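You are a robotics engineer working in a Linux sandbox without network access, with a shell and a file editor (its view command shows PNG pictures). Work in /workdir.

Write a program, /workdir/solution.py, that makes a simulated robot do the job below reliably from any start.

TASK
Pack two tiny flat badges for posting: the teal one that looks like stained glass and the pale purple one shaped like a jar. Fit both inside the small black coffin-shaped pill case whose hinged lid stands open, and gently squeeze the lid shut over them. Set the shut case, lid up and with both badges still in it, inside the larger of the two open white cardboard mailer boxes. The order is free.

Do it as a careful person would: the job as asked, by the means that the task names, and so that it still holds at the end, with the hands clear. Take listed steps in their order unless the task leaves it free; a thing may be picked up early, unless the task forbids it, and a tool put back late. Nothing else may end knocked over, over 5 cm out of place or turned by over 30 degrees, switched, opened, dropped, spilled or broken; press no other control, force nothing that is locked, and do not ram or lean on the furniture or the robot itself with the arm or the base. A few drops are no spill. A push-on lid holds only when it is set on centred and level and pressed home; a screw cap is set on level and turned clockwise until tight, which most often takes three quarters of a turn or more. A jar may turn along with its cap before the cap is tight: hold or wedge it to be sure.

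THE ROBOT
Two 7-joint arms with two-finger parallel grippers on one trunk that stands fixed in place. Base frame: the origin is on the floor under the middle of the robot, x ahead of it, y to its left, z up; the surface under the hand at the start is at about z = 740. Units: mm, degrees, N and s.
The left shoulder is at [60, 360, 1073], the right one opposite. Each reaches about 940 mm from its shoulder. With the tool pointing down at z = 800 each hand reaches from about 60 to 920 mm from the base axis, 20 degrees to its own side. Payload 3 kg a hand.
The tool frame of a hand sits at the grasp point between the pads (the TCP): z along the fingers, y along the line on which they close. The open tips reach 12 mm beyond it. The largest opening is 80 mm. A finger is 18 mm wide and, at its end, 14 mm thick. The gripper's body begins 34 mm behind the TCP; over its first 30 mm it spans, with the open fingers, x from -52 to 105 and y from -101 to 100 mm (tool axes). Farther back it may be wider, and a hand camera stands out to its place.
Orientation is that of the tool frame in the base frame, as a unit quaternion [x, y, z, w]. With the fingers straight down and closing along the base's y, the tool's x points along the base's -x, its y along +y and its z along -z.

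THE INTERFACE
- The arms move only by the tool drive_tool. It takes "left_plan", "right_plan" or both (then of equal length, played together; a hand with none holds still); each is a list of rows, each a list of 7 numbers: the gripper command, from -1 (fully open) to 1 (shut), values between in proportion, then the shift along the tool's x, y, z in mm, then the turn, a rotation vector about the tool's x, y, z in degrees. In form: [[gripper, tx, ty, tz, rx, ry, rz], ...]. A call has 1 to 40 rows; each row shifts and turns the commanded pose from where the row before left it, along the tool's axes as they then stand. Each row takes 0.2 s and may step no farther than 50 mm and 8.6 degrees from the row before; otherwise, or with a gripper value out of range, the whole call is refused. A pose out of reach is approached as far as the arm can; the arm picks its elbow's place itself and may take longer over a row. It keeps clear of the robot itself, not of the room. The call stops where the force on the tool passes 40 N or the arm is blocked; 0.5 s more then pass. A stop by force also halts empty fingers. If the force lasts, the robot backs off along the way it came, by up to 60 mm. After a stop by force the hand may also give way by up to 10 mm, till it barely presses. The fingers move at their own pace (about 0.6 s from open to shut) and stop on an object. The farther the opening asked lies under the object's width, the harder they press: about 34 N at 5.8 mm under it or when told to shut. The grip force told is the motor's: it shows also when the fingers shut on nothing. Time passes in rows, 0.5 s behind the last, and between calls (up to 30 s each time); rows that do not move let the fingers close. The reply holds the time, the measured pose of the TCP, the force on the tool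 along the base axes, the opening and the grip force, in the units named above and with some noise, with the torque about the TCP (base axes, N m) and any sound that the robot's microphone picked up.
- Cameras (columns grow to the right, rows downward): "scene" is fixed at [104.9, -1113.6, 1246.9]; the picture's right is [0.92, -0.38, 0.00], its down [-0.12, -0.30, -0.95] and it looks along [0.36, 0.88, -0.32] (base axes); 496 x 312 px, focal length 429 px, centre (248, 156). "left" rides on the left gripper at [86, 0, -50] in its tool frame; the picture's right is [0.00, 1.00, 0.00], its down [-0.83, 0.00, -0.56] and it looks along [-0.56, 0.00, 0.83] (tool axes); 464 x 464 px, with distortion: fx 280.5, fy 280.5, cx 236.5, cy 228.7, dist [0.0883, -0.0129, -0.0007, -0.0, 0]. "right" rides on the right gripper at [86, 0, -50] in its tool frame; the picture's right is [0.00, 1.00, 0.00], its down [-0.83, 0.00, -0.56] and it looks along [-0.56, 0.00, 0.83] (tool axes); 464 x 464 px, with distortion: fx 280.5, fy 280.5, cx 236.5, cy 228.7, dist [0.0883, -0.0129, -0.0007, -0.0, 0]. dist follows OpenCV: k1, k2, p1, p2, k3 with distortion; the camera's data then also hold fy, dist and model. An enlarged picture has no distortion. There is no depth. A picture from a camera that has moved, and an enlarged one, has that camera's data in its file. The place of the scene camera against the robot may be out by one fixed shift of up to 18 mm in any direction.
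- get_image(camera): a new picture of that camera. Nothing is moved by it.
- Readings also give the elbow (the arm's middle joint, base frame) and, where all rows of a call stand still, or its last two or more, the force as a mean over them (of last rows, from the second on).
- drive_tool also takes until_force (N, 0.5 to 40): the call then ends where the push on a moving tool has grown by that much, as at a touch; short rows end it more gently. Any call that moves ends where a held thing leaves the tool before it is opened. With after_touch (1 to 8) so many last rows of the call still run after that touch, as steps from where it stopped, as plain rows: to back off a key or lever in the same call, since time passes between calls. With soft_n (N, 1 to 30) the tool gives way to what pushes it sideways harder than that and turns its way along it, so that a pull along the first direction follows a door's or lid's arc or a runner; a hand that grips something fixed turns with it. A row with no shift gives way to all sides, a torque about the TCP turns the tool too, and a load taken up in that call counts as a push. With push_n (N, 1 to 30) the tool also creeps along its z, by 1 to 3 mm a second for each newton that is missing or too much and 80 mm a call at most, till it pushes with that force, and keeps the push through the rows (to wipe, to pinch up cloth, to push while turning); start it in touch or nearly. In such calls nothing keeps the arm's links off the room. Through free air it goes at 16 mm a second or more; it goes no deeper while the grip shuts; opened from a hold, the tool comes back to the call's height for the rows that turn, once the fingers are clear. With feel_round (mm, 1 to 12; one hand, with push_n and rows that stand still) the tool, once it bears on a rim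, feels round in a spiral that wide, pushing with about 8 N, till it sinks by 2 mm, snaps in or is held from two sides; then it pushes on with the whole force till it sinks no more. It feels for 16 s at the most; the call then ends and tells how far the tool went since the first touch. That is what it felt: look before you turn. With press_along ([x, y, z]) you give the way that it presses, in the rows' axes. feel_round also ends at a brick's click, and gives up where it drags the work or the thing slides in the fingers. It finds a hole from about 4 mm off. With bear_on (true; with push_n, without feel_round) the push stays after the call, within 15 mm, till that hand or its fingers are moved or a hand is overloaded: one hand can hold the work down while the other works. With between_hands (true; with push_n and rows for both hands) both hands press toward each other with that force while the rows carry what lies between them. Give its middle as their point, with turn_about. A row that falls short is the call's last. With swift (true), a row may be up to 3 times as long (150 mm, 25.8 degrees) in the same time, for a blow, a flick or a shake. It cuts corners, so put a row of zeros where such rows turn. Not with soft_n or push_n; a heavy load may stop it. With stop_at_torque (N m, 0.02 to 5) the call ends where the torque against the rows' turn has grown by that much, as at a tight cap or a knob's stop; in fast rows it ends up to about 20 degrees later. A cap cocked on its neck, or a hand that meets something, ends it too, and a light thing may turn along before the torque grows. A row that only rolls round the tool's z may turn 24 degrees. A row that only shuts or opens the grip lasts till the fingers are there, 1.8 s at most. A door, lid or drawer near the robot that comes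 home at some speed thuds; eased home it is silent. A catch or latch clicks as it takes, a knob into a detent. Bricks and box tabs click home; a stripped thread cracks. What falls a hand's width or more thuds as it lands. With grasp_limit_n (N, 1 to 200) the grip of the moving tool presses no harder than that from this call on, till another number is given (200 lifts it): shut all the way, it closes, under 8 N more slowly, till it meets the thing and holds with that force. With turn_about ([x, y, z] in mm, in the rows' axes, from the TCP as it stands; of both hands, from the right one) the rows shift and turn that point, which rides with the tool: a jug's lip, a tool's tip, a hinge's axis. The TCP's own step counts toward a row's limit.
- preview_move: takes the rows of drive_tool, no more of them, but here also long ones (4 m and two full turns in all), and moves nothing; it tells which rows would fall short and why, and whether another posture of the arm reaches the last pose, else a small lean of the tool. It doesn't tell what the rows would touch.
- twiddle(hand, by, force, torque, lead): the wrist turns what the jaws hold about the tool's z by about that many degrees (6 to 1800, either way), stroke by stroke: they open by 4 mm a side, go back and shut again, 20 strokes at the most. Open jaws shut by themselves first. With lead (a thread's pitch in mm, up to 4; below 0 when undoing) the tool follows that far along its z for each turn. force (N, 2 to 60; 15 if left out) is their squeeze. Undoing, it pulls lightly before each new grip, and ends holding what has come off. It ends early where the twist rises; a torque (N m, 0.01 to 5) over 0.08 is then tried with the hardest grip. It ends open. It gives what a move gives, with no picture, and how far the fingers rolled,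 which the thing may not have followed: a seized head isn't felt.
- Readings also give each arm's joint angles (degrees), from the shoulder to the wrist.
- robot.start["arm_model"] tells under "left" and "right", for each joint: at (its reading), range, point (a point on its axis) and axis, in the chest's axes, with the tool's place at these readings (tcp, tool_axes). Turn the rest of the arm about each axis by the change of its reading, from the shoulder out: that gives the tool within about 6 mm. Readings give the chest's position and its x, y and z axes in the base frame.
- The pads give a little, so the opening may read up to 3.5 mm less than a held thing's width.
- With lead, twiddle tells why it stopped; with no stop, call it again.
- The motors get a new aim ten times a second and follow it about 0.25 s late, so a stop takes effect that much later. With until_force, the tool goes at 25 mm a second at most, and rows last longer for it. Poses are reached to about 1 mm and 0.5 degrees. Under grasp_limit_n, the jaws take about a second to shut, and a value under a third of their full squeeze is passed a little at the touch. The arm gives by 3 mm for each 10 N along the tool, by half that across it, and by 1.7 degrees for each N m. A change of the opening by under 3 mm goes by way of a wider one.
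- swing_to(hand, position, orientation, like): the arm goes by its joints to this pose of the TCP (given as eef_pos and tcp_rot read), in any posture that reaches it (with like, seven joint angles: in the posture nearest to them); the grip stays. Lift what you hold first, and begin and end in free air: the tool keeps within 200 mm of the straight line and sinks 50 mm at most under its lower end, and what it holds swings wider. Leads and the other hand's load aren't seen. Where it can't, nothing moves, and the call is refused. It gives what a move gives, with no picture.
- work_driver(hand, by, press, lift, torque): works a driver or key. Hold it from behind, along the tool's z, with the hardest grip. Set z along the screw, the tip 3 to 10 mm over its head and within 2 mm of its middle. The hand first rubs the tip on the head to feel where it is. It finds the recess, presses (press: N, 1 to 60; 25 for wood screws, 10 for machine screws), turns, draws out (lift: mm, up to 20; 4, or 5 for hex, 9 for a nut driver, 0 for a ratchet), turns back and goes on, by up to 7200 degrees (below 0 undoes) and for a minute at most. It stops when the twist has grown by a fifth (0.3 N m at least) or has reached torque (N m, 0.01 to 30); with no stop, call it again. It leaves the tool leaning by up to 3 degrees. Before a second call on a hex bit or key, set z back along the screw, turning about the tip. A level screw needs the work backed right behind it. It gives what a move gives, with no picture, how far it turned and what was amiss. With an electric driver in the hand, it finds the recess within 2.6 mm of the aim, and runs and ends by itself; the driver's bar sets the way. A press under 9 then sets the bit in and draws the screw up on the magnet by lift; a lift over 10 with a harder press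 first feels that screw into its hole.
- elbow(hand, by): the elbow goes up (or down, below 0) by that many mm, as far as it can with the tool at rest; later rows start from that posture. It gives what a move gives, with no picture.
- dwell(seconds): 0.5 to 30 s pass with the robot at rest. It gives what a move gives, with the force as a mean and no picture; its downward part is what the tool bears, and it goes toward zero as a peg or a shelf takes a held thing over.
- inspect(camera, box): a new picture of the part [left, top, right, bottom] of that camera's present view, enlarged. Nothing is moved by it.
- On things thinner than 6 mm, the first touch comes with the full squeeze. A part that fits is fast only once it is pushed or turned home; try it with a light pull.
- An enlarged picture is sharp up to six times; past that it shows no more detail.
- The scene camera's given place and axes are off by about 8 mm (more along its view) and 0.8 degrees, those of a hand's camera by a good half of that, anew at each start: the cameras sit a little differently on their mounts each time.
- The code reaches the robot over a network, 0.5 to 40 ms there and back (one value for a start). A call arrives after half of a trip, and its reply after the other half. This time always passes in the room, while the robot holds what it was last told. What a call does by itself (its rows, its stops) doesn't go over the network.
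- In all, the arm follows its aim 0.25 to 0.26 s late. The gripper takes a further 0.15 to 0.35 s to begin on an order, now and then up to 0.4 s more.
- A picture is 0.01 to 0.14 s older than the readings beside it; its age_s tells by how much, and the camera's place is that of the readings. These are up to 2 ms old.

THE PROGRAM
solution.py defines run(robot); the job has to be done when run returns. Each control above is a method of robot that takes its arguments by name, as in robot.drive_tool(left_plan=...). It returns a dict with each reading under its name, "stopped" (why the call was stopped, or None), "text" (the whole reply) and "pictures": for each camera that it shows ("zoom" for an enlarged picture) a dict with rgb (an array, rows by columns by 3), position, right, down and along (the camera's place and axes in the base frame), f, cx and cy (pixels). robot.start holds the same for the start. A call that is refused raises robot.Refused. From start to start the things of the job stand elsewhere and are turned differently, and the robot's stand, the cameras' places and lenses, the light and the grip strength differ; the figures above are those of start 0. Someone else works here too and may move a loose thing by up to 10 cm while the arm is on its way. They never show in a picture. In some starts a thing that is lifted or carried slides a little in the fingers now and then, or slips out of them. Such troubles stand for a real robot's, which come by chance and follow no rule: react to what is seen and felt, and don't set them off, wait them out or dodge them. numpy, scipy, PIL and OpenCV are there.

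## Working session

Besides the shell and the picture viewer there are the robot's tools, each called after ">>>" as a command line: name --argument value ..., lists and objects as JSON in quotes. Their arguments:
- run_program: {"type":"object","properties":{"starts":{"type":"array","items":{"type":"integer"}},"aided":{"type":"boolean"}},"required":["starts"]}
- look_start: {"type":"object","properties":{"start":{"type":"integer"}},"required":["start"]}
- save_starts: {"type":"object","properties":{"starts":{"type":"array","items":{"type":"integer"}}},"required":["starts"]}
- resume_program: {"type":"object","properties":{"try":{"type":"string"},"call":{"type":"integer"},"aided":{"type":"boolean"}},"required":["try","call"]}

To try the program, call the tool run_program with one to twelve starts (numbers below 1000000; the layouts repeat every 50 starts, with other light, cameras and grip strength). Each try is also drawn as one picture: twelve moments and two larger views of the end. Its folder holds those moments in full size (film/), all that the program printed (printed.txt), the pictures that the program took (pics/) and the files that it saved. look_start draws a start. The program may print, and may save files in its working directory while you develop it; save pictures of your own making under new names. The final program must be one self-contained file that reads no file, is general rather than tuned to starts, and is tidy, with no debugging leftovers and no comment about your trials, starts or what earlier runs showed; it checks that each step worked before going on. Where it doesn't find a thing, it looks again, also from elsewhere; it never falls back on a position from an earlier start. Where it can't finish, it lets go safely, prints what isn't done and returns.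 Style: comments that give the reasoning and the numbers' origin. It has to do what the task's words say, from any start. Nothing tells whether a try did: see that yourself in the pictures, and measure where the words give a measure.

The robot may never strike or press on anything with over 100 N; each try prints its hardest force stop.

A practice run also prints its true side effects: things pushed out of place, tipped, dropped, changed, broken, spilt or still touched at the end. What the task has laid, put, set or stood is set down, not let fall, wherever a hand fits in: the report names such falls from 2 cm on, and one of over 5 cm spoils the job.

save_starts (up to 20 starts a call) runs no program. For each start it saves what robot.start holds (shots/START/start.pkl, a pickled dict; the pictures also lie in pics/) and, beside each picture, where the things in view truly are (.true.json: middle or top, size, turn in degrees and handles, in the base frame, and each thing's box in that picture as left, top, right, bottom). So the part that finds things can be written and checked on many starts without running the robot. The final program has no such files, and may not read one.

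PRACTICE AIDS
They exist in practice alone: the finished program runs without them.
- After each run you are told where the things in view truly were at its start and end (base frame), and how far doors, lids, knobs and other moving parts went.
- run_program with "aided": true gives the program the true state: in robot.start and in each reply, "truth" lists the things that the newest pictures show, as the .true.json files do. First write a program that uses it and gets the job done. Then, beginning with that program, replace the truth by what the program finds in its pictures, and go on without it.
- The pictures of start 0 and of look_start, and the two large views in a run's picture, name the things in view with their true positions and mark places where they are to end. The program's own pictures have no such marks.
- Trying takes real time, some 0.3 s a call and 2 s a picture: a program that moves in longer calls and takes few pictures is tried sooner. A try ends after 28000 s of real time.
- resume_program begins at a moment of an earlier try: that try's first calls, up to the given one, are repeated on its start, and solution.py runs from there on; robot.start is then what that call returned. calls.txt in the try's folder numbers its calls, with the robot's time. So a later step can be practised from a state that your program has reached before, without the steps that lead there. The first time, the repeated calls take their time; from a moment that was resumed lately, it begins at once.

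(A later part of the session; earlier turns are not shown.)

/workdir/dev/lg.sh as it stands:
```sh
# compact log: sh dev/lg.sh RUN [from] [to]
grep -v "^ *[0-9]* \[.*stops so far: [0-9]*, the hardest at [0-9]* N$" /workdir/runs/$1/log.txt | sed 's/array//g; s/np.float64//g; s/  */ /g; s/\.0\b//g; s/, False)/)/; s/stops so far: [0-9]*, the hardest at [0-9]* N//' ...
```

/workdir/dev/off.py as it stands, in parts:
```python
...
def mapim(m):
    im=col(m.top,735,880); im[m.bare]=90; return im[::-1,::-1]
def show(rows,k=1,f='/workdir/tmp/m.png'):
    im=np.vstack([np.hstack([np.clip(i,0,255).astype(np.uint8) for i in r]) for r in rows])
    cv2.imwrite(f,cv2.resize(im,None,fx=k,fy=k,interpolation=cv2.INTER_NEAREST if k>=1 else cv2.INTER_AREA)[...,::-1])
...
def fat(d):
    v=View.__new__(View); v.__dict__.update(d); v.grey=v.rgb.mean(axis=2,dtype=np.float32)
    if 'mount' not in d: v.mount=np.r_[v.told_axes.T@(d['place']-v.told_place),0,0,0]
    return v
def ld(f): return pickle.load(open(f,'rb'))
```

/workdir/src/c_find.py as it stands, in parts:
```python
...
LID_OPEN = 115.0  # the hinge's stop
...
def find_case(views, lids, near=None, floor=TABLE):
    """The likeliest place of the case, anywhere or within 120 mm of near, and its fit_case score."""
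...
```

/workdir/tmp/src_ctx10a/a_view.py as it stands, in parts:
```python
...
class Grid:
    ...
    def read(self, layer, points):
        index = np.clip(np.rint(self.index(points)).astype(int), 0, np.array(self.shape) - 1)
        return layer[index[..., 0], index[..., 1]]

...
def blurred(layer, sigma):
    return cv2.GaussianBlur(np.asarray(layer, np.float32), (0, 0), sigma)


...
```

>>> run_program --starts '[350,351,352,353,354,355,356,357]' --aided true

```text
start 350: the program ran to its end; ended at 1762 s after 881 calls; force stops 0; side effects: none; picture: runs/034_start350/film.png
truly, at the start (base frame, mm): stained glass badge middle [462.0, -345.0, 741.0], turned -150.0 degrees; hinged pill case middle [564.0, 122.0, 748.0], turned 1.0 degrees; pill case lid middle [533.0, 121.0, 772.0], turned to 115.0 degrees (shut 0.0, open 115.0); large white mailer box top [700.0, -161.0, 762.0], turned -132.0 degrees; right dust flap of the large white mailer box middle [637.0, -227.0, 844.0], turned to 125.0 degrees (shut 0.0, open 200.0); plush bat middle [677.0, 236.0, 793.0]; sealed tube of pins middle [586.0, 267.0, 756.0], turned -65.0 degrees; string doll middle [608.0, 235.0, 752.0], turned -90.0 degrees; lid of the large white mailer box middle [622.0, -90.0, 817.0], turned to 192.4 degrees (shut 0.0, open 205.0); pen button middle [479.0, 247.0, 746.0], slid to -0.0 (shut 0.0, open 5.0); bookmark middle [435.0, 223.0, 745.0], turned -90.0 degrees; heart box lid middle [370.0, 81.0, 786.0], turned -90.0 degrees; skull charm middle [471.0, 285.0, 743.0], turned -90.0 degrees; tuck of the large white mailer box middle [578.0, -50.0, 806.0], turned to 86.0 degrees (shut 0.0, open 90.0); spider pen middle [406.0, 252.0, 747.0], turned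 -95.0 degrees; skeleton leg middle [542.0, 336.0, 753.0], turned to 9.3 degrees (shut -45.0, open 45.0)
truly, at the end (base frame, mm): stained glass badge middle [386.0, -398.0, 741.0], turned 167.0 degrees; hinged pill case middle [564.0, 122.0, 748.0], turned 1.0 degrees; skull jar badge middle [370.0, -83.0, 741.0], turned -60.0 degrees; pill case lid middle [533.0, 121.0, 772.0], turned to 115.0 degrees (shut 0.0, open 115.0); coffin box lid middle [409.0, 398.0, 782.0], turned -90.0 degrees; printed zip pouch middle [405.0, 556.0, 756.0], its own corners [[348.0, 641.0, 753.0], [320.0, 480.0, 754.0], [498.0, 451.0, 759.0], [507.0, 683.0, 757.0]], 97% lying open; coffin box middle [409.0, 398.0, 759.0], turned -90.0 degrees; key ring middle [454.0, -556.0, 742.0], turned to 0.0 degrees (shut -80.0, open 80.0); cat keychain middle [401.0, -548.0, 742.0], turned -90.0 degrees; potion bottle ornament middle [547.0, 428.0, 748.0], turned -90.0 degrees; ghost earrings on card middle [385.0, 343.0, 747.0], turned -90.0 degrees; oval ghost plaque middle [420.0, -750.0, 742.0], turned -90.0 degrees; potion bottle ornament middle [553.0, 444.0, 744.0], turned -90.0 degrees; rag doll charm middle [492.0, 353.0, 747.0], turned -90.0 degrees; skeleton leg middle [538.0, 361.0, 754.0], turned to -15.0 degrees (shut -45.0, open 45.0); potion bottle ornament middle [585.0, 432.0, 746.0], turned -90.0 degrees
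truly, parts that move: pill case lid turns from 0 (shut) to 115 (open) degrees: 115 at the start, 115 to 115 on the way, 115 at the end; right dust flap of the large white mailer box turns from 0 (shut) to 200 (open) degrees: 125 at the start, 125 to 125 on the way, 125 at the end; lid of the large white mailer box turns from 0 (shut) to 205 (open) degrees: 192.4 at the start, 192.4 to 192.4 on the way, 192.4 at the end; pen button slides from 0 (shut) to 5 (open) mm: -0 at the start, -0 to -0 on the way, -0 at the end; tuck of the large white mailer box turns from 0 (shut) to 90 (open) degrees: 86 at the start, 86 to 86 on the way, 86 at the end; skeleton leg turns from -45 (shut) to 45 (open) degrees: 9.3 at the start, -15 to 9.3 on the way, -15 at the end; skeleton arm turns from -45 (shut) to 45 (open) degrees: 0.8 at the start, 0.8 to 0.8 on the way, 0.8 at the end; key ring turns from -80 (shut) to 80 (open) degrees: 0 at the start, -0.1 to 0 on the way, 0 at the end
Setback: the teal badge is not under the fingertips.
Not done: the teal badge is not in the case; the jar badge is not in the case; the lid is not shut; the case is not in the mailer.

start 351: the program ran to its end; ended at 496 s after 331 calls; force stops 1, the hardest at 41 N; side effects: pill case was dropped, not set down; hinged pill case was let fall 9 cm into its place; picture: runs/034_start351/film.png
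truly, at the start (base frame, mm): stained glass badge middle [395.0, -326.0, 741.0], turned -150.0 degrees; hinged pill case middle [541.0, 59.0, 748.0], turned 5.0 degrees; skull jar badge middle [357.0, -74.0, 741.0], turned 102.0 degrees; pill case lid middle [510.0, 55.0, 772.0], turned to 115.0 degrees (shut 0.0, open 115.0); large white mailer box top [700.0, -210.0, 762.0], turned -132.0 degrees; right dust flap of the large white mailer box middle [637.0, -277.0, 844.0], turned to 125.0 degrees (shut 0.0, open 200.0); plush bat middle [677.0, 186.0, 793.0]; sealed tube of pins middle [585.0, 217.0, 756.0], turned -65.0 degrees; string doll middle [608.0, 185.0, 752.0], turned -90.0 degrees; skeleton arm middle [600.0, 275.0, 753.0], turned to 0.8 degrees (shut -45.0, open 45.0); lid of the large white mailer box middle [622.0, -140.0, 817.0], turned to 192.4 degrees (shut 0.0, open 205.0); jointed skeleton toy middle [601.0, 325.0, 774.0], turned -90.0 degrees; melting skull figurine middle [743.0, 36.0, 800.0], turned -90.0 degrees; wrapped planner middle [617.0, 277.0, 746.0], turned -90.0 degrees; small coffin box lid middle [635.0, -439.0, 772.0], turned -90.0 degrees; skeleton leg middle [542.0, 286.0, 753.0], turned to 9.3 degrees (shut -45.0, open 45.0)
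truly, at the end (base frame, mm): hinged pill case middle [609.0, -103.0, 786.0], turned -48.0 degrees; pill case lid middle [604.0, -97.0, 795.0], turned to -0.0 degrees (shut 0.0, open 115.0); coffin box lid middle [409.0, 348.0, 782.0], turned -90.0 degrees; printed zip pouch middle [404.0, 506.0, 756.0], its own corners [[348.0, 591.0, 753.0], [320.0, 430.0, 754.0], [498.0, 401.0, 759.0], [507.0, 633.0, 757.0]], 97% lying open; cat keychain middle [401.0, -598.0, 742.0], turned -90.0 degrees; key ring middle [455.0, -606.0, 742.0], turned to 0.0 degrees (shut -80.0, open 80.0); coffin box middle [409.0, 348.0, 759.0], turned -90.0 degrees; skeleton hand on backing card middle [563.0, 515.0, 743.0], turned -90.0 degrees; postage stamp badge middle [500.0, -500.0, 741.0], turned -90.0 degrees; potion bottle ornament middle [547.0, 378.0, 748.0], turned -90.0 degrees; potion bottle ornament middle [552.0, 394.0, 744.0], turned -90.0 degrees; postal scale tare button middle [614.0, -655.0, 759.0], slid to -0.0 (shut 0.0, open 2.0); potion bottle ornament middle [585.0, 382.0, 746.0], turned -90.0 degrees; power key of the postal scale middle [614.0, -545.0, 759.0], slid to -0.0 (shut 0.0, open 2.0); ghost earrings on card middle [385.0, 293.0, 747.0], turned -90.0 degrees; oval ghost plaque middle [420.0, -800.0, 742.0], turned -90.0 degrees
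truly, parts that move: pill case lid turns from 0 (shut) to 115 (open) degrees: 115 at the start, 0 to 115 on the way, -0 at the end; right dust flap of the large white mailer box turns from 0 (shut) to 200 (open) degrees: 125 at the start, 125 to 125 on the way, 125 at the end; skeleton arm turns from -45 (shut) to 45 (open) degrees: 0.8 at the start, 0.8 to 0.8 on the way, 0.8 at the end; lid of the large white mailer box turns from 0 (shut) to 205 (open) degrees: 192.4 at the start, 192.4 to 205 on the way, 205 at the end; skeleton leg turns from -45 (shut) to 45 (open) degrees: 9.3 at the start, 9.3 to 9.3 on the way, 9.3 at the end; skeleton arm turns from -45 (shut) to 45 (open) degrees: 0.8 at the start, 0.8 to 0.8 on the way, 0.8 at the end; skeleton leg turns from -45 (shut) to 45 (open) degrees: 9.3 at the start, 9.3 to 9.3 on the way, 9.3 at the end; skeleton leg turns from -45 (shut) to 45 (open) degrees: -15 at the start, -15 to -15 on the way, -15 at the end
Setback: the pill case slipped out of the fingers.
Setback: no hand has room at the pill case.
Not done: the case is not in the mailer.

start 352: the program ran to its end; ended at 519 s after 345 calls; force stops 0; side effects: pill case was dropped, not set down; hinged pill case was let fall 8 cm into its place; picture: runs/034_start352/film.png
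truly, at the start (base frame, mm): stained glass badge middle [413.0, -262.0, 741.0], turned 93.0 degrees; hinged pill case middle [636.0, 86.0, 748.0], turned 180.0 degrees; skull jar badge middle [439.0, -206.0, 741.0], turned -8.0 degrees; pill case lid middle [667.0, 87.0, 772.0], turned to 115.0 degrees (shut 0.0, open 115.0); large white mailer box top [750.0, -211.0, 762.0], turned -132.0 degrees; jointed skeleton toy middle [651.0, 325.0, 774.0], turned -90.0 degrees; skeleton leg middle [592.0, 286.0, 753.0], turned to 9.3 degrees (shut -45.0, open 45.0); skeleton leg middle [588.0, 311.0, 754.0], turned to -15.0 degrees (shut -45.0, open 45.0); right dust flap of the large white mailer box middle [687.0, -277.0, 844.0], turned to 125.0 degrees (shut 0.0, open 200.0); sealed tube of pins middle [636.0, 217.0, 756.0], turned -65.0 degrees; skeleton arm middle [650.0, 275.0, 753.0], turned to 0.8 degrees (shut -45.0, open 45.0); plush bat middle [727.0, 186.0, 793.0]; rag doll charm middle [542.0, 303.0, 747.0], turned -90.0 degrees; skeleton arm middle [647.0, 351.0, 756.0], turned to 0.0 degrees (shut -45.0, open 45.0); coffin box lid middle [459.0, 348.0, 782.0], turned -90.0 degrees; zombie charm middle [537.0, 264.0, 741.0], turned -90.0 degrees
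truly, at the end (base frame, mm): hinged pill case middle [681.0, -73.0, 784.0], turned 157.0 degrees; pill case lid middle [677.0, -70.0, 794.0], turned to -0.0 degrees (shut 0.0, open 115.0); coffin box lid middle [459.0, 348.0, 782.0], turned -90.0 degrees; printed zip pouch middle [455.0, 506.0, 756.0], its own corners [[398.0, 591.0, 753.0], [370.0, 430.0, 754.0], [548.0, 401.0, 759.0], [557.0, 633.0, 757.0]], 97% lying open; cat keychain middle [451.0, -598.0, 742.0], turned -90.0 degrees; key ring middle [504.0, -606.0, 742.0], turned to 0.0 degrees (shut -80.0, open 80.0); coffin box middle [459.0, 348.0, 759.0], turned -90.0 degrees; ghost earrings on card middle [435.0, 293.0, 747.0], turned -90.0 degrees; postage stamp badge middle [550.0, -500.0, 741.0], turned -90.0 degrees; oval ghost plaque middle [470.0, -800.0, 742.0], turned -90.0 degrees; skeleton hand on backing card middle [613.0, 514.0, 743.0], turned -90.0 degrees; potion bottle ornament middle [597.0, 378.0, 748.0], turned -90.0 degrees; potion bottle ornament middle [603.0, 394.0, 744.0], turned -90.0 degrees; rag doll charm middle [542.0, 303.0, 747.0], turned -90.0 degrees; potion bottle ornament middle [635.0, 382.0, 746.0], turned -90.0 degrees; skeleton leg middle [588.0, 311.0, 754.0], turned to -15.0 degrees (shut -45.0, open 45.0)
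truly, parts that move: pill case lid turns from 0 (shut) to 115 (open) degrees: 115 at the start, 0 to 115 on the way, -0 at the end; skeleton leg turns from -45 (shut) to 45 (open) degrees: 9.3 at the start, 9.3 to 9.3 on the way, 9.3 at the end; skeleton leg turns from -45 (shut) to 45 (open) degrees: -15 at the start, -15 to -15 on the way, -15 at the end; right dust flap of the large white mailer box turns from 0 (shut) to 200 (open) degrees: 125 at the start, 125 to 125 on the way, 125 at the end; skeleton arm turns from -45 (shut) to 45 (open) degrees: 0.8 at the start, 0.8 to 0.8 on the way, 0.8 at the end; skeleton arm turns from -45 (shut) to 45 (open) degrees: 0 at the start, 0 to 0 on the way, 0 at the end; key ring turns from -80 (shut) to 80 (open) degrees: -0.1 at the start, -0.1 to 0 on the way, 0 at the end; pen button slides from 0 (shut) to 5 (open) mm: -0 at the start, -0 to -0 on the way, -0 at the end
Setback: the jar badge is no longer under the hand.
Setback: the pill case slipped out of the fingers.
Not done: the pill case was not found; the mailer was not found; the case is not in the mailer.

start 353: the program ran to its end; ended at 580 s after 376 calls; force stops 0; side effects: pill case was dropped, not set down; hinged pill case was let fall 7 cm into its place; picture: runs/034_start353/film.png
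truly, at the start (base frame, mm): stained glass badge middle [530.0, -320.0, 741.0], turned -175.0 degrees; hinged pill case middle [628.0, 120.0, 748.0], turned -58.0 degrees; pill case lid middle [611.0, 146.0, 772.0], turned to 115.0 degrees (shut 0.0, open 115.0); large white mailer box top [750.0, -161.0, 762.0], turned -132.0 degrees; pen button middle [529.0, 247.0, 746.0], slid to -0.0 (shut 0.0, open 5.0); skull charm middle [521.0, 284.0, 743.0], turned -90.0 degrees; skeleton leg middle [592.0, 336.0, 753.0], turned to 9.3 degrees (shut -45.0, open 45.0); sealed tube of pins middle [636.0, 267.0, 756.0], turned -65.0 degrees; right dust flap of the large white mailer box middle [687.0, -227.0, 844.0], turned to 125.0 degrees (shut 0.0, open 200.0); zombie charm middle [537.0, 314.0, 741.0], turned -90.0 degrees; bookmark middle [485.0, 223.0, 745.0], turned -90.0 degrees; coffin box lid middle [459.0, 398.0, 782.0], turned -90.0 degrees; skeleton leg middle [588.0, 361.0, 754.0], turned to -15.0 degrees (shut -45.0, open 45.0); rag doll charm middle [542.0, 353.0, 747.0], turned -90.0 degrees; spider pen middle [456.0, 252.0, 747.0], turned -95.0 degrees; sticky note pack middle [460.0, 296.0, 744.0], turned -90.0 degrees
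truly, at the end (base frame, mm): hinged pill case middle [675.0, -65.0, 801.0], turned 47.0 degrees; pill case lid middle [668.0, -61.0, 809.0], turned to -0.0 degrees (shut 0.0, open 115.0); coffin box lid middle [459.0, 398.0, 782.0], turned -90.0 degrees; printed zip pouch middle [455.0, 556.0, 756.0], its own corners [[398.0, 641.0, 753.0], [370.0, 480.0, 754.0], [548.0, 451.0, 759.0], [557.0, 683.0, 757.0]], 97% lying open; coffin box middle [459.0, 398.0, 759.0], turned -90.0 degrees; cat keychain middle [451.0, -548.0, 742.0], turned -90.0 degrees; key ring middle [504.0, -556.0, 742.0], turned to 0.0 degrees (shut -80.0, open 80.0); ghost earrings on card middle [435.0, 343.0, 747.0], turned -90.0 degrees; oval ghost plaque middle [470.0, -750.0, 742.0], turned -90.0 degrees; rag doll charm middle [542.0, 353.0, 747.0], turned -90.0 degrees; potion bottle ornament middle [597.0, 428.0, 748.0], turned -90.0 degrees; potion bottle ornament middle [603.0, 444.0, 744.0], turned -90.0 degrees; sticky note pack middle [460.0, 296.0, 744.0], turned -90.0 degrees; skeleton leg middle [588.0, 361.0, 754.0], turned to -15.0 degrees (shut -45.0, open 45.0); skeleton sock middle [467.0, 669.0, 747.0], its own corners [[399.0, 697.0, 741.0], [344.0, 567.0, 738.0], [629.0, 652.0, 747.0], [641.0, 720.0, 742.0]], 100% lying open; potion bottle ornament middle [635.0, 432.0, 746.0], turned -90.0 degrees
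truly, parts that move: pill case lid turns from 0 (shut) to 115 (open) degrees: 115 at the start, 0 to 115 on the way, -0 at the end; pen button slides from 0 (shut) to 5 (open) mm: -0 at the start, -0 to -0 on the way, -0 at the end; skeleton leg turns from -45 (shut) to 45 (open) degrees: 9.3 at the start, 9.3 to 9.3 on the way, 9.3 at the end; right dust flap of the large white mailer box turns from 0 (shut) to 200 (open) degrees: 125 at the start, 125 to 125 on the way, 125 at the end; skeleton leg turns from -45 (shut) to 45 (open) degrees: -15 at the start, -15 to -15 on the way, -15 at the end; skeleton arm turns from -45 (shut) to 45 (open) degrees: 0.8 at the start, 0.8 to 0.8 on the way, 0.8 at the end; key ring turns from -80 (shut) to 80 (open) degrees: 0 at the start, -0.1 to 0 on the way, 0 at the end; skeleton leg turns from -45 (shut) to 45 (open) degrees: -15 at the start, -15 to 9.3 on the way, -15 at the end
Setback: the teal badge is not under the fingertips.
Setback: the pill case slipped out of the fingers.
Not done: the pill case was not found; the mailer was not found; the case is not in the mailer.

start 354: the program ran to its end; ended at 509 s after 303 calls; force stops 0; side effects: steel rod tipped; steel rod was pushed out of place; white mailer box lid was changed; picture: runs/034_start354/film.png
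truly, at the start (base frame, mm): stained glass badge middle [317.0, -95.0, 741.0], turned 165.0 degrees; hinged pill case middle [511.0, 116.0, 748.0], turned 8.0 degrees; skull jar badge middle [402.0, -67.0, 741.0], turned -77.0 degrees; pill case lid middle [481.0, 111.0, 772.0], turned to 115.0 degrees (shut 0.0, open 115.0); large white mailer box top [700.0, -161.0, 762.0], turned -132.0 degrees; right dust flap of the large white mailer box middle [637.0, -227.0, 844.0], turned to 125.0 degrees (shut 0.0, open 200.0); lid of the large white mailer box middle [622.0, -90.0, 817.0], turned to 192.4 degrees (shut 0.0, open 205.0); left dust flap of the large white mailer box middle [754.0, -99.0, 848.0], turned to 96.0 degrees (shut 0.0, open 200.0); sealed tube of pins middle [586.0, 267.0, 756.0], turned -65.0 degrees; plush bat middle [677.0, 236.0, 793.0]; pen button middle [479.0, 247.0, 746.0], slid to -0.0 (shut 0.0, open 5.0); tuck of the large white mailer box middle [578.0, -50.0, 806.0], turned to 86.0 degrees (shut 0.0, open 90.0); bookmark middle [435.0, 223.0, 745.0], turned -90.0 degrees; skull charm middle [471.0, 285.0, 743.0], turned -90.0 degrees; string doll middle [608.0, 235.0, 752.0], turned -90.0 degrees; large white mailer box middle [700.0, -161.0, 794.0], turned -132.0 degrees
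truly, at the end (base frame, mm): hinged pill case middle [707.0, -163.0, 770.0], turned -25.0 degrees; pill case lid middle [707.0, -161.0, 781.0], turned to -0.0 degrees (shut 0.0, open 115.0); coffin box lid middle [409.0, 398.0, 782.0], turned -90.0 degrees; printed zip pouch middle [405.0, 556.0, 756.0], its own corners [[348.0, 641.0, 753.0], [320.0, 480.0, 754.0], [498.0, 451.0, 759.0], [507.0, 683.0, 757.0]], 97% lying open; coffin box middle [409.0, 398.0, 759.0], turned -90.0 degrees; key ring middle [454.0, -556.0, 742.0], turned to 0.0 degrees (shut -80.0, open 80.0); cat keychain middle [401.0, -548.0, 742.0], turned -90.0 degrees; potion bottle ornament middle [547.0, 428.0, 748.0], turned -90.0 degrees; ghost earrings on card middle [385.0, 343.0, 747.0], turned -90.0 degrees; oval ghost plaque middle [420.0, -750.0, 742.0], turned -90.0 degrees; rag doll charm middle [492.0, 353.0, 747.0], turned -90.0 degrees; skeleton leg middle [538.0, 361.0, 754.0], turned to -15.0 degrees (shut -45.0, open 45.0); skeleton hand on backing card middle [563.0, 565.0, 743.0], turned -90.0 degrees; postal scale tare button middle [614.0, -605.0, 759.0], slid to -0.0 (shut 0.0, open 2.0); skeleton leg middle [542.0, 336.0, 753.0], turned to 9.3 degrees (shut -45.0, open 45.0); jointed skeleton toy middle [601.0, 375.0, 774.0], turned -90.0 degrees
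truly, parts that move: pill case lid turns from 0 (shut) to 115 (open) degrees: 115 at the start, 0 to 115 on the way, -0 at the end; right dust flap of the large white mailer box turns from 0 (shut) to 200 (open) degrees: 125 at the start, 125 to 125 on the way, 125 at the end; lid of the large white mailer box turns from 0 (shut) to 205 (open) degrees: 192.4 at the start, 192.4 to 205 on the way, 205 at the end; left dust flap of the large white mailer box turns from 0 (shut) to 200 (open) degrees: 96 at the start, 96 to 96 on the way, 96 at the end; pen button slides from 0 (shut) to 5 (open) mm: -0 at the start, -0 to -0 on the way, -0 at the end; tuck of the large white mailer box turns from 0 (shut) to 90 (open) degrees: 86 at the start, 83.4 to 86 on the way, 83.4 at the end; skeleton leg turns from -45 (shut) to 45 (open) degrees: 9.3 at the start, 9.3 to 9.3 on the way, 9.3 at the end; skeleton arm turns from -45 (shut) to 45 (open) degrees: 0.8 at the start, 0 to 0.8 on the way, 0 at the end
Setback: the teal badge is not under the fingertips.
Setback: the pill case slipped out of the fingers.
Setback: the right hand met something at [562.  34. 787.].
Setback: the right hand did not get to [549.  74. 788.].
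Done.

start 355: the program ran to its end; ended at 599 s after 345 calls; force stops 1, the hardest at 47 N; side effects: none; picture: runs/034_start355/film.png
truly, at the start (base frame, mm): hinged pill case middle [517.0, 89.0, 748.0], turned -41.0 degrees; pill case lid middle [493.0, 109.0, 772.0], turned to 115.0 degrees (shut 0.0, open 115.0); large white mailer box top [700.0, -161.0, 762.0], turned -132.0 degrees; right dust flap of the large white mailer box middle [637.0, -227.0, 844.0], turned to 125.0 degrees (shut 0.0, open 200.0); lid of the large white mailer box middle [622.0, -90.0, 817.0], turned to 192.4 degrees (shut 0.0, open 205.0); left dust flap of the large white mailer box middle [754.0, -99.0, 848.0], turned to 96.0 degrees (shut 0.0, open 200.0); tuck of the brown mailer box middle [795.0, -334.0, 884.0], turned to 78.0 degrees (shut 0.0, open 90.0); plush bat middle [677.0, 236.0, 793.0]; jointed skeleton toy middle [601.0, 375.0, 774.0], turned -90.0 degrees; large white mailer box middle [700.0, -161.0, 794.0], turned -132.0 degrees; tuck of the large white mailer box middle [578.0, -50.0, 806.0], turned to 86.0 degrees (shut 0.0, open 90.0); skeleton arm middle [600.0, 325.0, 753.0], turned to 0.8 degrees (shut -45.0, open 45.0); sealed tube of pins middle [586.0, 267.0, 756.0], turned -65.0 degrees; skeleton leg middle [542.0, 336.0, 753.0], turned to 9.3 degrees (shut -45.0, open 45.0); skeleton arm middle [597.0, 401.0, 756.0], turned to 0.0 degrees (shut -45.0, open 45.0); skeleton leg middle [538.0, 361.0, 754.0], turned to -15.0 degrees (shut -45.0, open 45.0)
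truly, at the end (base frame, mm): hinged pill case middle [705.0, -166.0, 770.0], turned -25.0 degrees; pill case lid middle [705.0, -164.0, 781.0], turned to -0.0 degrees (shut 0.0, open 115.0); coffin box lid middle [409.0, 398.0, 782.0], turned -90.0 degrees; coffin box middle [409.0, 398.0, 759.0], turned -90.0 degrees; key ring middle [454.0, -556.0, 742.0], turned to 0.0 degrees (shut -80.0, open 80.0); cat keychain middle [401.0, -548.0, 742.0], turned -90.0 degrees; potion bottle ornament middle [547.0, 428.0, 748.0], turned -90.0 degrees; ghost earrings on card middle [385.0, 343.0, 747.0], turned -90.0 degrees; potion bottle ornament middle [553.0, 444.0, 744.0], turned -90.0 degrees; oval ghost plaque middle [420.0, -750.0, 742.0], turned -90.0 degrees; rag doll charm middle [492.0, 353.0, 747.0], turned -90.0 degrees; skeleton leg middle [538.0, 361.0, 754.0], turned to -15.0 degrees (shut -45.0, open 45.0); potion bottle ornament middle [585.0, 432.0, 746.0], turned -90.0 degrees; skeleton hand on backing card middle [563.0, 565.0, 743.0], turned -90.0 degrees; postal scale tare button middle [614.0, -605.0, 759.0], slid to -0.0 (shut 0.0, open 2.0); skeleton leg middle [542.0, 336.0, 753.0], turned to 9.3 degrees (shut -45.0, open 45.0)
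truly, parts that move: pill case lid turns from 0 (shut) to 115 (open) degrees: 115 at the start, 0 to 115 on the way, -0 at the end; right dust flap of the large white mailer box turns from 0 (shut) to 200 (open) degrees: 125 at the start, 125 to 125 on the way, 125 at the end; lid of the large white mailer box turns from 0 (shut) to 205 (open) degrees: 192.4 at the start, 192.4 to 192.7 on the way, 192.7 at the end; left dust flap of the large white mailer box turns from 0 (shut) to 200 (open) degrees: 96 at the start, 96 to 96 on the way, 96 at the end; tuck of the brown mailer box turns from 0 (shut) to 90 (open) degrees: 78 at the start, 78 to 78 on the way, 78 at the end; tuck of the large white mailer box turns from 0 (shut) to 90 (open) degrees: 86 at the start, 86 to 86 on the way, 86 at the end; skeleton arm turns from -45 (shut) to 45 (open) degrees: 0.8 at the start, 0.8 to 0.8 on the way, 0.8 at the end; skeleton leg turns from -45 (shut) to 45 (open) degrees: 9.3 at the start, 9.3 to 9.3 on the way, 9.3 at the end
Setback: the jar badge slipped out of the fingers.
Setback: the jar badge does not show in the case.
The jar badge shows nowhere else, so it lies in the case, hidden or face down.
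Setback: the pill case slipped out of the fingers.
Setback: the pill case slipped out of the fingers.
Done.

start 356: the program ran to its end; ended at 552 s after 361 calls; force stops 0; side effects: pill case was dropped, not set down; hinged pill case was let fall 7 cm into its place; picture: runs/034_start356/film.png
truly, at the start (base frame, mm): stained glass badge middle [341.0, 12.0, 741.0], turned -106.0 degrees; hinged pill case middle [554.0, 178.0, 748.0], turned -94.0 degrees; skull jar badge middle [392.0, -49.0, 741.0], turned 22.0 degrees; pill case lid middle [555.0, 209.0, 772.0], turned to 115.0 degrees (shut 0.0, open 115.0); large white mailer box top [700.0, -111.0, 762.0], turned -132.0 degrees; right dust flap of the large white mailer box middle [637.0, -177.0, 844.0], turned to 125.0 degrees (shut 0.0, open 200.0); lid of the large white mailer box middle [622.0, -40.0, 817.0], turned to 192.4 degrees (shut 0.0, open 205.0); left dust flap of the large white mailer box middle [754.0, -49.0, 848.0], turned to 96.0 degrees (shut 0.0, open 200.0); tuck of the large white mailer box middle [578.0, 0.0, 806.0], turned to 86.0 degrees (shut 0.0, open 90.0); large white mailer box middle [700.0, -111.0, 794.0], turned -132.0 degrees; tuck of the brown mailer box middle [795.0, -284.0, 884.0], turned to 78.0 degrees (shut 0.0, open 90.0); gridded measuring board middle [664.0, -85.0, 752.0], turned -85.0 degrees; plush bat middle [677.0, 286.0, 793.0]; sealed tube of pins middle [586.0, 317.0, 756.0], turned -65.0 degrees; lid of the brown mailer box middle [795.0, -294.0, 834.0], turned to 104.0 degrees (shut 0.0, open 205.0); pen button middle [479.0, 297.0, 746.0], slid to -0.0 (shut 0.0, open 5.0)
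truly, at the end (base frame, mm): hinged pill case middle [624.0, 15.0, 786.0], turned -48.0 degrees; pill case lid middle [620.0, 21.0, 794.0], turned to -0.0 degrees (shut 0.0, open 115.0); coffin box lid middle [409.0, 448.0, 782.0], turned -90.0 degrees; coffin box middle [409.0, 448.0, 759.0], turned -90.0 degrees; ghost earrings on card middle [385.0, 393.0, 747.0], turned -90.0 degrees; oval ghost plaque middle [420.0, -700.0, 742.0], turned -90.0 degrees; rag doll charm middle [492.0, 403.0, 747.0], turned -90.0 degrees; skeleton leg middle [538.0, 411.0, 754.0], turned to -15.0 degrees (shut -45.0, open 45.0); potion bottle ornament middle [547.0, 478.0, 748.0], turned -90.0 degrees; key ring middle [454.0, -506.0, 742.0], turned to 0.0 degrees (shut -80.0, open 80.0); cat keychain middle [401.0, -498.0, 742.0], turned -90.0 degrees; potion bottle ornament middle [553.0, 494.0, 744.0], turned -90.0 degrees; sticky note pack middle [410.0, 346.0, 744.0], turned -90.0 degrees; skeleton leg middle [542.0, 386.0, 753.0], turned to 9.3 degrees (shut -45.0, open 45.0); potion bottle ornament middle [585.0, 482.0, 746.0], turned -90.0 degrees; zombie charm middle [487.0, 364.0, 741.0], turned -90.0 degrees
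truly, parts that move: pill case lid turns from 0 (shut) to 115 (open) degrees: 115 at the start, 0 to 115 on the way, -0 at the end; right dust flap of the large white mailer box turns from 0 (shut) to 200 (open) degrees: 125 at the start, 125 to 125 on the way, 125 at the end; lid of the large white mailer box turns from 0 (shut) to 205 (open) degrees: 192.4 at the start, 192.4 to 205 on the way, 205 at the end; left dust flap of the large white mailer box turns from 0 (shut) to 200 (open) degrees: 96 at the start, 96 to 96 on the way, 96 at the end; tuck of the large white mailer box turns from 0 (shut) to 90 (open) degrees: 86 at the start, 79.7 to 86 on the way, 79.7 at the end; tuck of the brown mailer box turns from 0 (shut) to 90 (open) degrees: 78 at the start, 78 to 78 on the way, 78 at the end; lid of the brown mailer box turns from 0 (shut) to 205 (open) degrees: 104 at the start, 104 to 104 on the way, 104 at the end; pen button slides from 0 (shut) to 5 (open) mm: -0 at the start, -0 to -0 on the way, -0 at the end
Setback: the teal badge is no longer under the hand.
Setback: the pill case slipped out of the fingers.
Not done: the pill case was not found; the mailer was not found; the case is not in the mailer.

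start 357: the program ran to its end; ended at 568 s after 367 calls; force stops 0; side effects: pill case tipped; pill case was dropped, not set down; hinged pill case was let fall 11 cm into its place; picture: runs/034_start357/film.png
truly, at the start (base frame, mm): hinged pill case middle [718.0, 64.0, 748.0], turned 69.0 degrees; skull jar badge middle [635.0, 52.0, 741.0], turned -173.0 degrees; pill case lid middle [708.0, 35.0, 772.0], turned to 115.0 degrees (shut 0.0, open 115.0); large white mailer box top [800.0, -211.0, 762.0], turned -132.0 degrees; right dust flap of the large white mailer box middle [737.0, -277.0, 844.0], turned to 125.0 degrees (shut 0.0, open 200.0); lid of the large white mailer box middle [722.0, -140.0, 817.0], turned to 192.4 degrees (shut 0.0, open 205.0); tuck of the large white mailer box middle [678.0, -100.0, 806.0], turned to 86.0 degrees (shut 0.0, open 90.0); skeleton leg middle [642.0, 286.0, 753.0], turned to 9.3 degrees (shut -45.0, open 45.0); sealed tube of pins middle [686.0, 217.0, 756.0], turned -65.0 degrees; jointed skeleton toy middle [701.0, 325.0, 774.0], turned -90.0 degrees; plush bat middle [777.0, 186.0, 793.0]; skeleton leg middle [638.0, 311.0, 754.0], turned to -15.0 degrees (shut -45.0, open 45.0); large white mailer box middle [800.0, -211.0, 794.0], turned -132.0 degrees; skeleton arm middle [700.0, 275.0, 753.0], turned to 0.8 degrees (shut -45.0, open 45.0); rag doll charm middle [592.0, 303.0, 747.0], turned -90.0 degrees; coffin box lid middle [509.0, 348.0, 782.0], turned -90.0 degrees
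truly, at the end (base frame, mm): hinged pill case middle [679.0, 24.0, 760.0], turned 147.0 degrees; pill case lid middle [687.0, 33.0, 759.0], turned to 0.1 degrees (shut 0.0, open 115.0); coffin box lid middle [509.0, 348.0, 782.0], turned -90.0 degrees; printed zip pouch middle [505.0, 506.0, 756.0], its own corners [[448.0, 591.0, 753.0], [420.0, 430.0, 754.0], [598.0, 401.0, 759.0], [607.0, 633.0, 757.0]], 97% lying open; cat keychain middle [501.0, -598.0, 742.0], turned -90.0 degrees; coffin box middle [509.0, 348.0, 759.0], turned -90.0 degrees; key ring middle [554.0, -606.0, 742.0], turned to 0.0 degrees (shut -80.0, open 80.0); ghost earrings on card middle [485.0, 293.0, 747.0], turned -90.0 degrees; oval ghost plaque middle [520.0, -800.0, 742.0], turned -90.0 degrees; postage stamp badge middle [600.0, -500.0, 741.0], turned -90.0 degrees; potion bottle ornament middle [647.0, 378.0, 748.0], turned -90.0 degrees; skeleton hand on backing card middle [663.0, 514.0, 743.0], turned -90.0 degrees; rag doll charm middle [592.0, 303.0, 747.0], turned -90.0 degrees; potion bottle ornament middle [653.0, 394.0, 744.0], turned -90.0 degrees; sticky note pack middle [510.0, 246.0, 744.0], turned -90.0 degrees; potion bottle ornament middle [685.0, 382.0, 746.0], turned -90.0 degrees
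truly, parts that move: pill case lid turns from 0 (shut) to 115 (open) degrees: 115 at the start, 0 to 115 on the way, 0.1 at the end; right dust flap of the large white mailer box turns from 0 (shut) to 200 (open) degrees: 125 at the start, 125 to 125 on the way, 125 at the end; lid of the large white mailer box turns from 0 (shut) to 205 (open) degrees: 192.4 at the start, 192.4 to 204.5 on the way, 204.5 at the end; tuck of the large white mailer box turns from 0 (shut) to 90 (open) degrees: 86 at the start, 86 to 88.9 on the way, 88.9 at the end; skeleton leg turns from -45 (shut) to 45 (open) degrees: 9.3 at the start, 9.3 to 9.3 on the way, 9.3 at the end; skeleton leg turns from -45 (shut) to 45 (open) degrees: -15 at the start, -15 to -15 on the way, -15 at the end; skeleton arm turns from -45 (shut) to 45 (open) degrees: 0.8 at the start, 0.8 to 0.8 on the way, 0.8 at the end; skeleton arm turns from -45 (shut) to 45 (open) degrees: 0.8 at the start, 0.8 to 0.8 on the way, 0.8 at the end
Setback: the pill case slipped out of the fingers.
Setback: the pill case is not where it was.
Not done: the pill case was not found; the case is not in the mailer.
```

```bash
cd /workdir && sh dev/lg.sh 034_start350 1 900 | grep -v "level\|lies_in" | cut -c1-150 | head -60
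```

```text
#0 survey
 None {'teal badge': ([ 461.5, -345.5, 740. , 28.2]), 'jar badge': ([370.1, -83.5, 740. , -72.7])} None
#48 survey
 [564.1 121.6 740. -5.5 115. ] {'teal badge': ([ 461.5, -345.5, 740. , 32. ]), 'jar badge': ([370.5, -83.5, 740. , -71.4])} [ 700.1 -160.6 762.4 47.7]
 drag None
 drag None
 drag None
 drag None
#96 nudge_badge teal badge
 nudge ('right', 0, 0, 0, ([ 437.5, -369.5, 740. , 32. ]))
 100 [465.5, -345.6, 752.3] 0.2 stopped in row 23 (rig..touch
 !! the teal badge is not under the fingertips
#100 look_round teal badge
 109 sight teal badge [ 518.4 -391.9 740. 18.2] ([519, -392, 741], -155, 0)
 drag None
 drag None
 drag None
 drag None
#109 nudge_badge teal badge
 nudge ('right', 135, 0, 0, ([ 502.4, -367.9, 740. , 18.2]))
 113 [518.5, -393.1, 755.3] 0 stopped in row 12 (rig..touch
#116 look_round teal badge
 125 sight teal badge [ 503.1 -367.4 740. 24. ] ([504, -367, 741], -155, 0)
 drag None
 drag None
 drag None
 drag None
#125 nudge_badge teal badge
 nudge ('right', 105, 0, 0, ([ 503.1, -367.4, 740. , -1. ]))
 129 [504, -366.2, 755.3] 0 stopped in row 7 (righ..touch
#132 look_round teal badge
 141 sight teal badge [ 502.4 -368.7 740. -0.1] ([503, -368, 741], -179, 0)
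 drag None
 drag None
 drag None
 drag None
#141 nudge_badge teal badge
 nudge ('right', 0, 0, 0, ([ 494.4, -368.7, 740. , -0.1]))
 145 [503.4, -368.4, 755.1] 0 stopped in row 9 (righ..touch
#148 look_round teal badge
 157 sight teal badge [ 494.7 -369.3 740. 2.1] ([495, -369, 741], -179, 0)
 drag None
 drag None
 drag None
 drag None
#157 nudge_badge teal badge
 nudge ('right', 105, 0, 0, ([ 486.7, -369.3, 740. , 2.1]))
 161 [495.4, -369.3, 755.2] 0.1 stopped in row 11 (rig..touch
#164 look_round teal badge
 173 sight teal badge [ 486.9 -369.9 740. -3.3] ([487, -370, 741], -179, 0)
 drag None
 drag None
 drag None
 drag None
#173 nudge_badge teal badge
 nudge ('right', 0, 0, 0, ([ 462.9, -377.9, 740. , -3.3]))
 177 [487.3, -370.6, 755.5] 0 stopped in row 12 (rig..touch
#180 look_round teal badge
 189 sight teal badge [ 462.7 -377.9 740. 5. ] ([463, -378, 741], -179, 0)
 drag None
```

```bash
cd /workdir && ls runs/034_start350 | grep -v sight | head -20; sh dev/lg.sh 034_start350 1 2000 | grep "^#\|!!" | cut -c1-60 | awk '{print $2,$3}' | sort | uniq -c; cat > tmp/t1.py <<'E'
exec(open('/workdir/dev/off.py').read())
ims=[];maps=[]
for n in (48,96):
    vs,loose=ld(f'runs/034_start350/{n:03d}_survey.pkl'); vs=[fat(v) for v in vs]
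    print(n,vs[0].mount,vs[-1].mount)
    top,bare=ld(f'runs/034_start350/{n:03d}_map.pkl'); maps.append(mapim(types.SimpleNamespace(top=top,bare=bare)))
    print(find_case(vs,[LID_OPEN]))
    ims.append([cv2.resize(vs[k].rgb,(340,340),interpolation=cv2.INTER_AREA) for k in (1,4,14)])
show([ims[0],maps])
E
python tmp/t1.py
```

```text
048_map.pkl
048_survey.pkl
096_map.pkl
096_survey.pkl
calls.txt
film
film.png
log.txt
moves.txt
pics
printed.txt
solution.py
     49 look_round teal
     49 nudge_badge teal
      2 survey 
      1 the teal
48 [ 1.01 -4.05  4.92  0.03  0.04  0.07] [-0.47 -0.86 -0.05  0.09  0.7   0.49]
(array([563.33, 121.13, 740.  ,  -4.86, 115.  ]), np.float64(0.6757142857142857))
96 [ 1.01 -2.74 -0.24  0.03  0.04  0.07] [-0.47 -0.63 -0.96  0.09  0.7   0.49]
(array([563.24, 120.92, 740.  ,  -4.91, 115.  ]), np.float64(0.8556187766714083))
```

View /workdir/tmp/m.png

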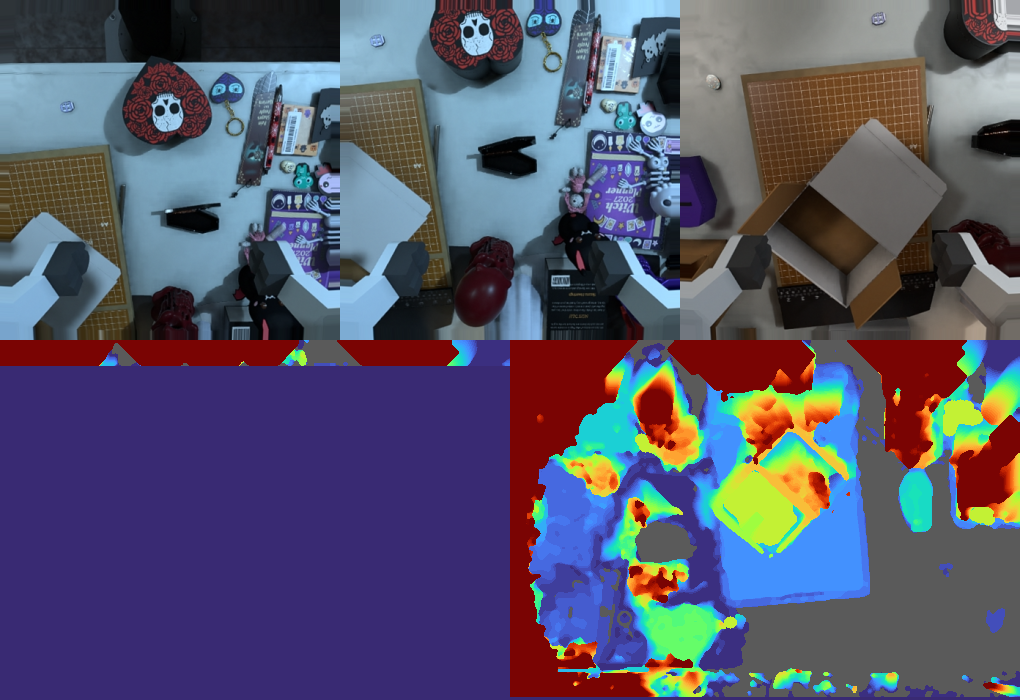

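```bash
cd /workdir && cat > tmp/t1.py <<'E'
exec(open('/workdir/dev/off.py').read())
rows=[]
for f in sorted(glob.glob('runs/0[23]*/048_survey.pkl')):
    vs,loose=ld(f)
    for side,part in (('L',vs[:10]),('R',vs[10:])):
        T=[]
        for d in part[:5]:
            v=fat(d); top,bare=None,None
            rgb=blurred(v.rgb,1.0)+4; grey=rgb.mean(axis=2); tint=np.log(rgb/grey[...,None])
            pale=v.clear&(grey>0.5*np.percentile(grey[v.clear],90))&(rgb.max(axis=2)<250)
            t=tint[pale]; c=np.median(t,axis=0)
            for g in (0.2,0.1,0.06): c=np.median(t[np.abs(t-c).max(axis=1)<g],axis=0)
            T.append(c)
        T=np.array(T); rows.append((f[5:17],side,np.median(T,axis=0),np.ptp(T,axis=0)))
rows.sort(key=lambda r:r[2][0]-r[2][2])
print(len(rows))
for r in rows[:8]+rows[-8:]: print(*r)
print(np.std([r[2] for r in rows],axis=0),np.mean([r[2] for r in rows],axis=0), np.max([r[3] for r in rows],axis=0))
g=sorted(rows,key=lambda r:r[2][1]); print(g[0],g[-1])
E
python tmp/t1.py
```

```text
172
034_start350 L [-0.25  0.03  0.17] [0.03 0.   0.01]
033_start316 L [-0.09  0.02  0.07] [0.03 0.   0.02]
032_start308 L [-0.08  0.05  0.02] [0.02 0.   0.01]
031_start205 L [-0.05  0.    0.04] [0.02 0.   0.02]
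027_start168 L [-0.05  0.03  0.02] [0.02 0.   0.02]
033_start319 L [-0.05  0.03  0.02] [0.02 0.   0.02]
032_start307 L [-0.04  0.01  0.03] [0.03 0.   0.02]
025_start158 L [-0.05  0.03  0.02] [0.02 0.   0.02]
032_start302 R [ 0.08  0.01 -0.09] [0.03 0.   0.03]
030_start226 R [ 0.08  0.02 -0.11] [0.03 0.   0.03]
025_start157 R [ 0.09  0.   -0.1 ] [0.03 0.   0.04]
027_start166 R [ 0.09  0.01 -0.1 ] [0.03 0.   0.04]
034_start352 R [ 0.09  0.01 -0.11] [0.03 0.   0.03]
024_start125 R [ 0.09  0.01 -0.11] [0.03 0.   0.04]
028_start172 R [ 0.1  -0.   -0.11] [0.02 0.   0.03]
028_start174 R [ 0.1   0.01 -0.12] [0.03 0.   0.04]
[0.04 0.01 0.04] [ 0.02  0.01 -0.04] [0.04 0.01 0.04]
('028_start172', 'R', array([ 0.1 , -0.  , -0.11], dtype=float32), array([0.02, 0.  , 0.03], dtype=float32)) ('032_start308', 'L', array([-0.08,  0.05,  0.02], dtype=float32), array([0.02, 0.  , 0.01], dtype=float32))
```

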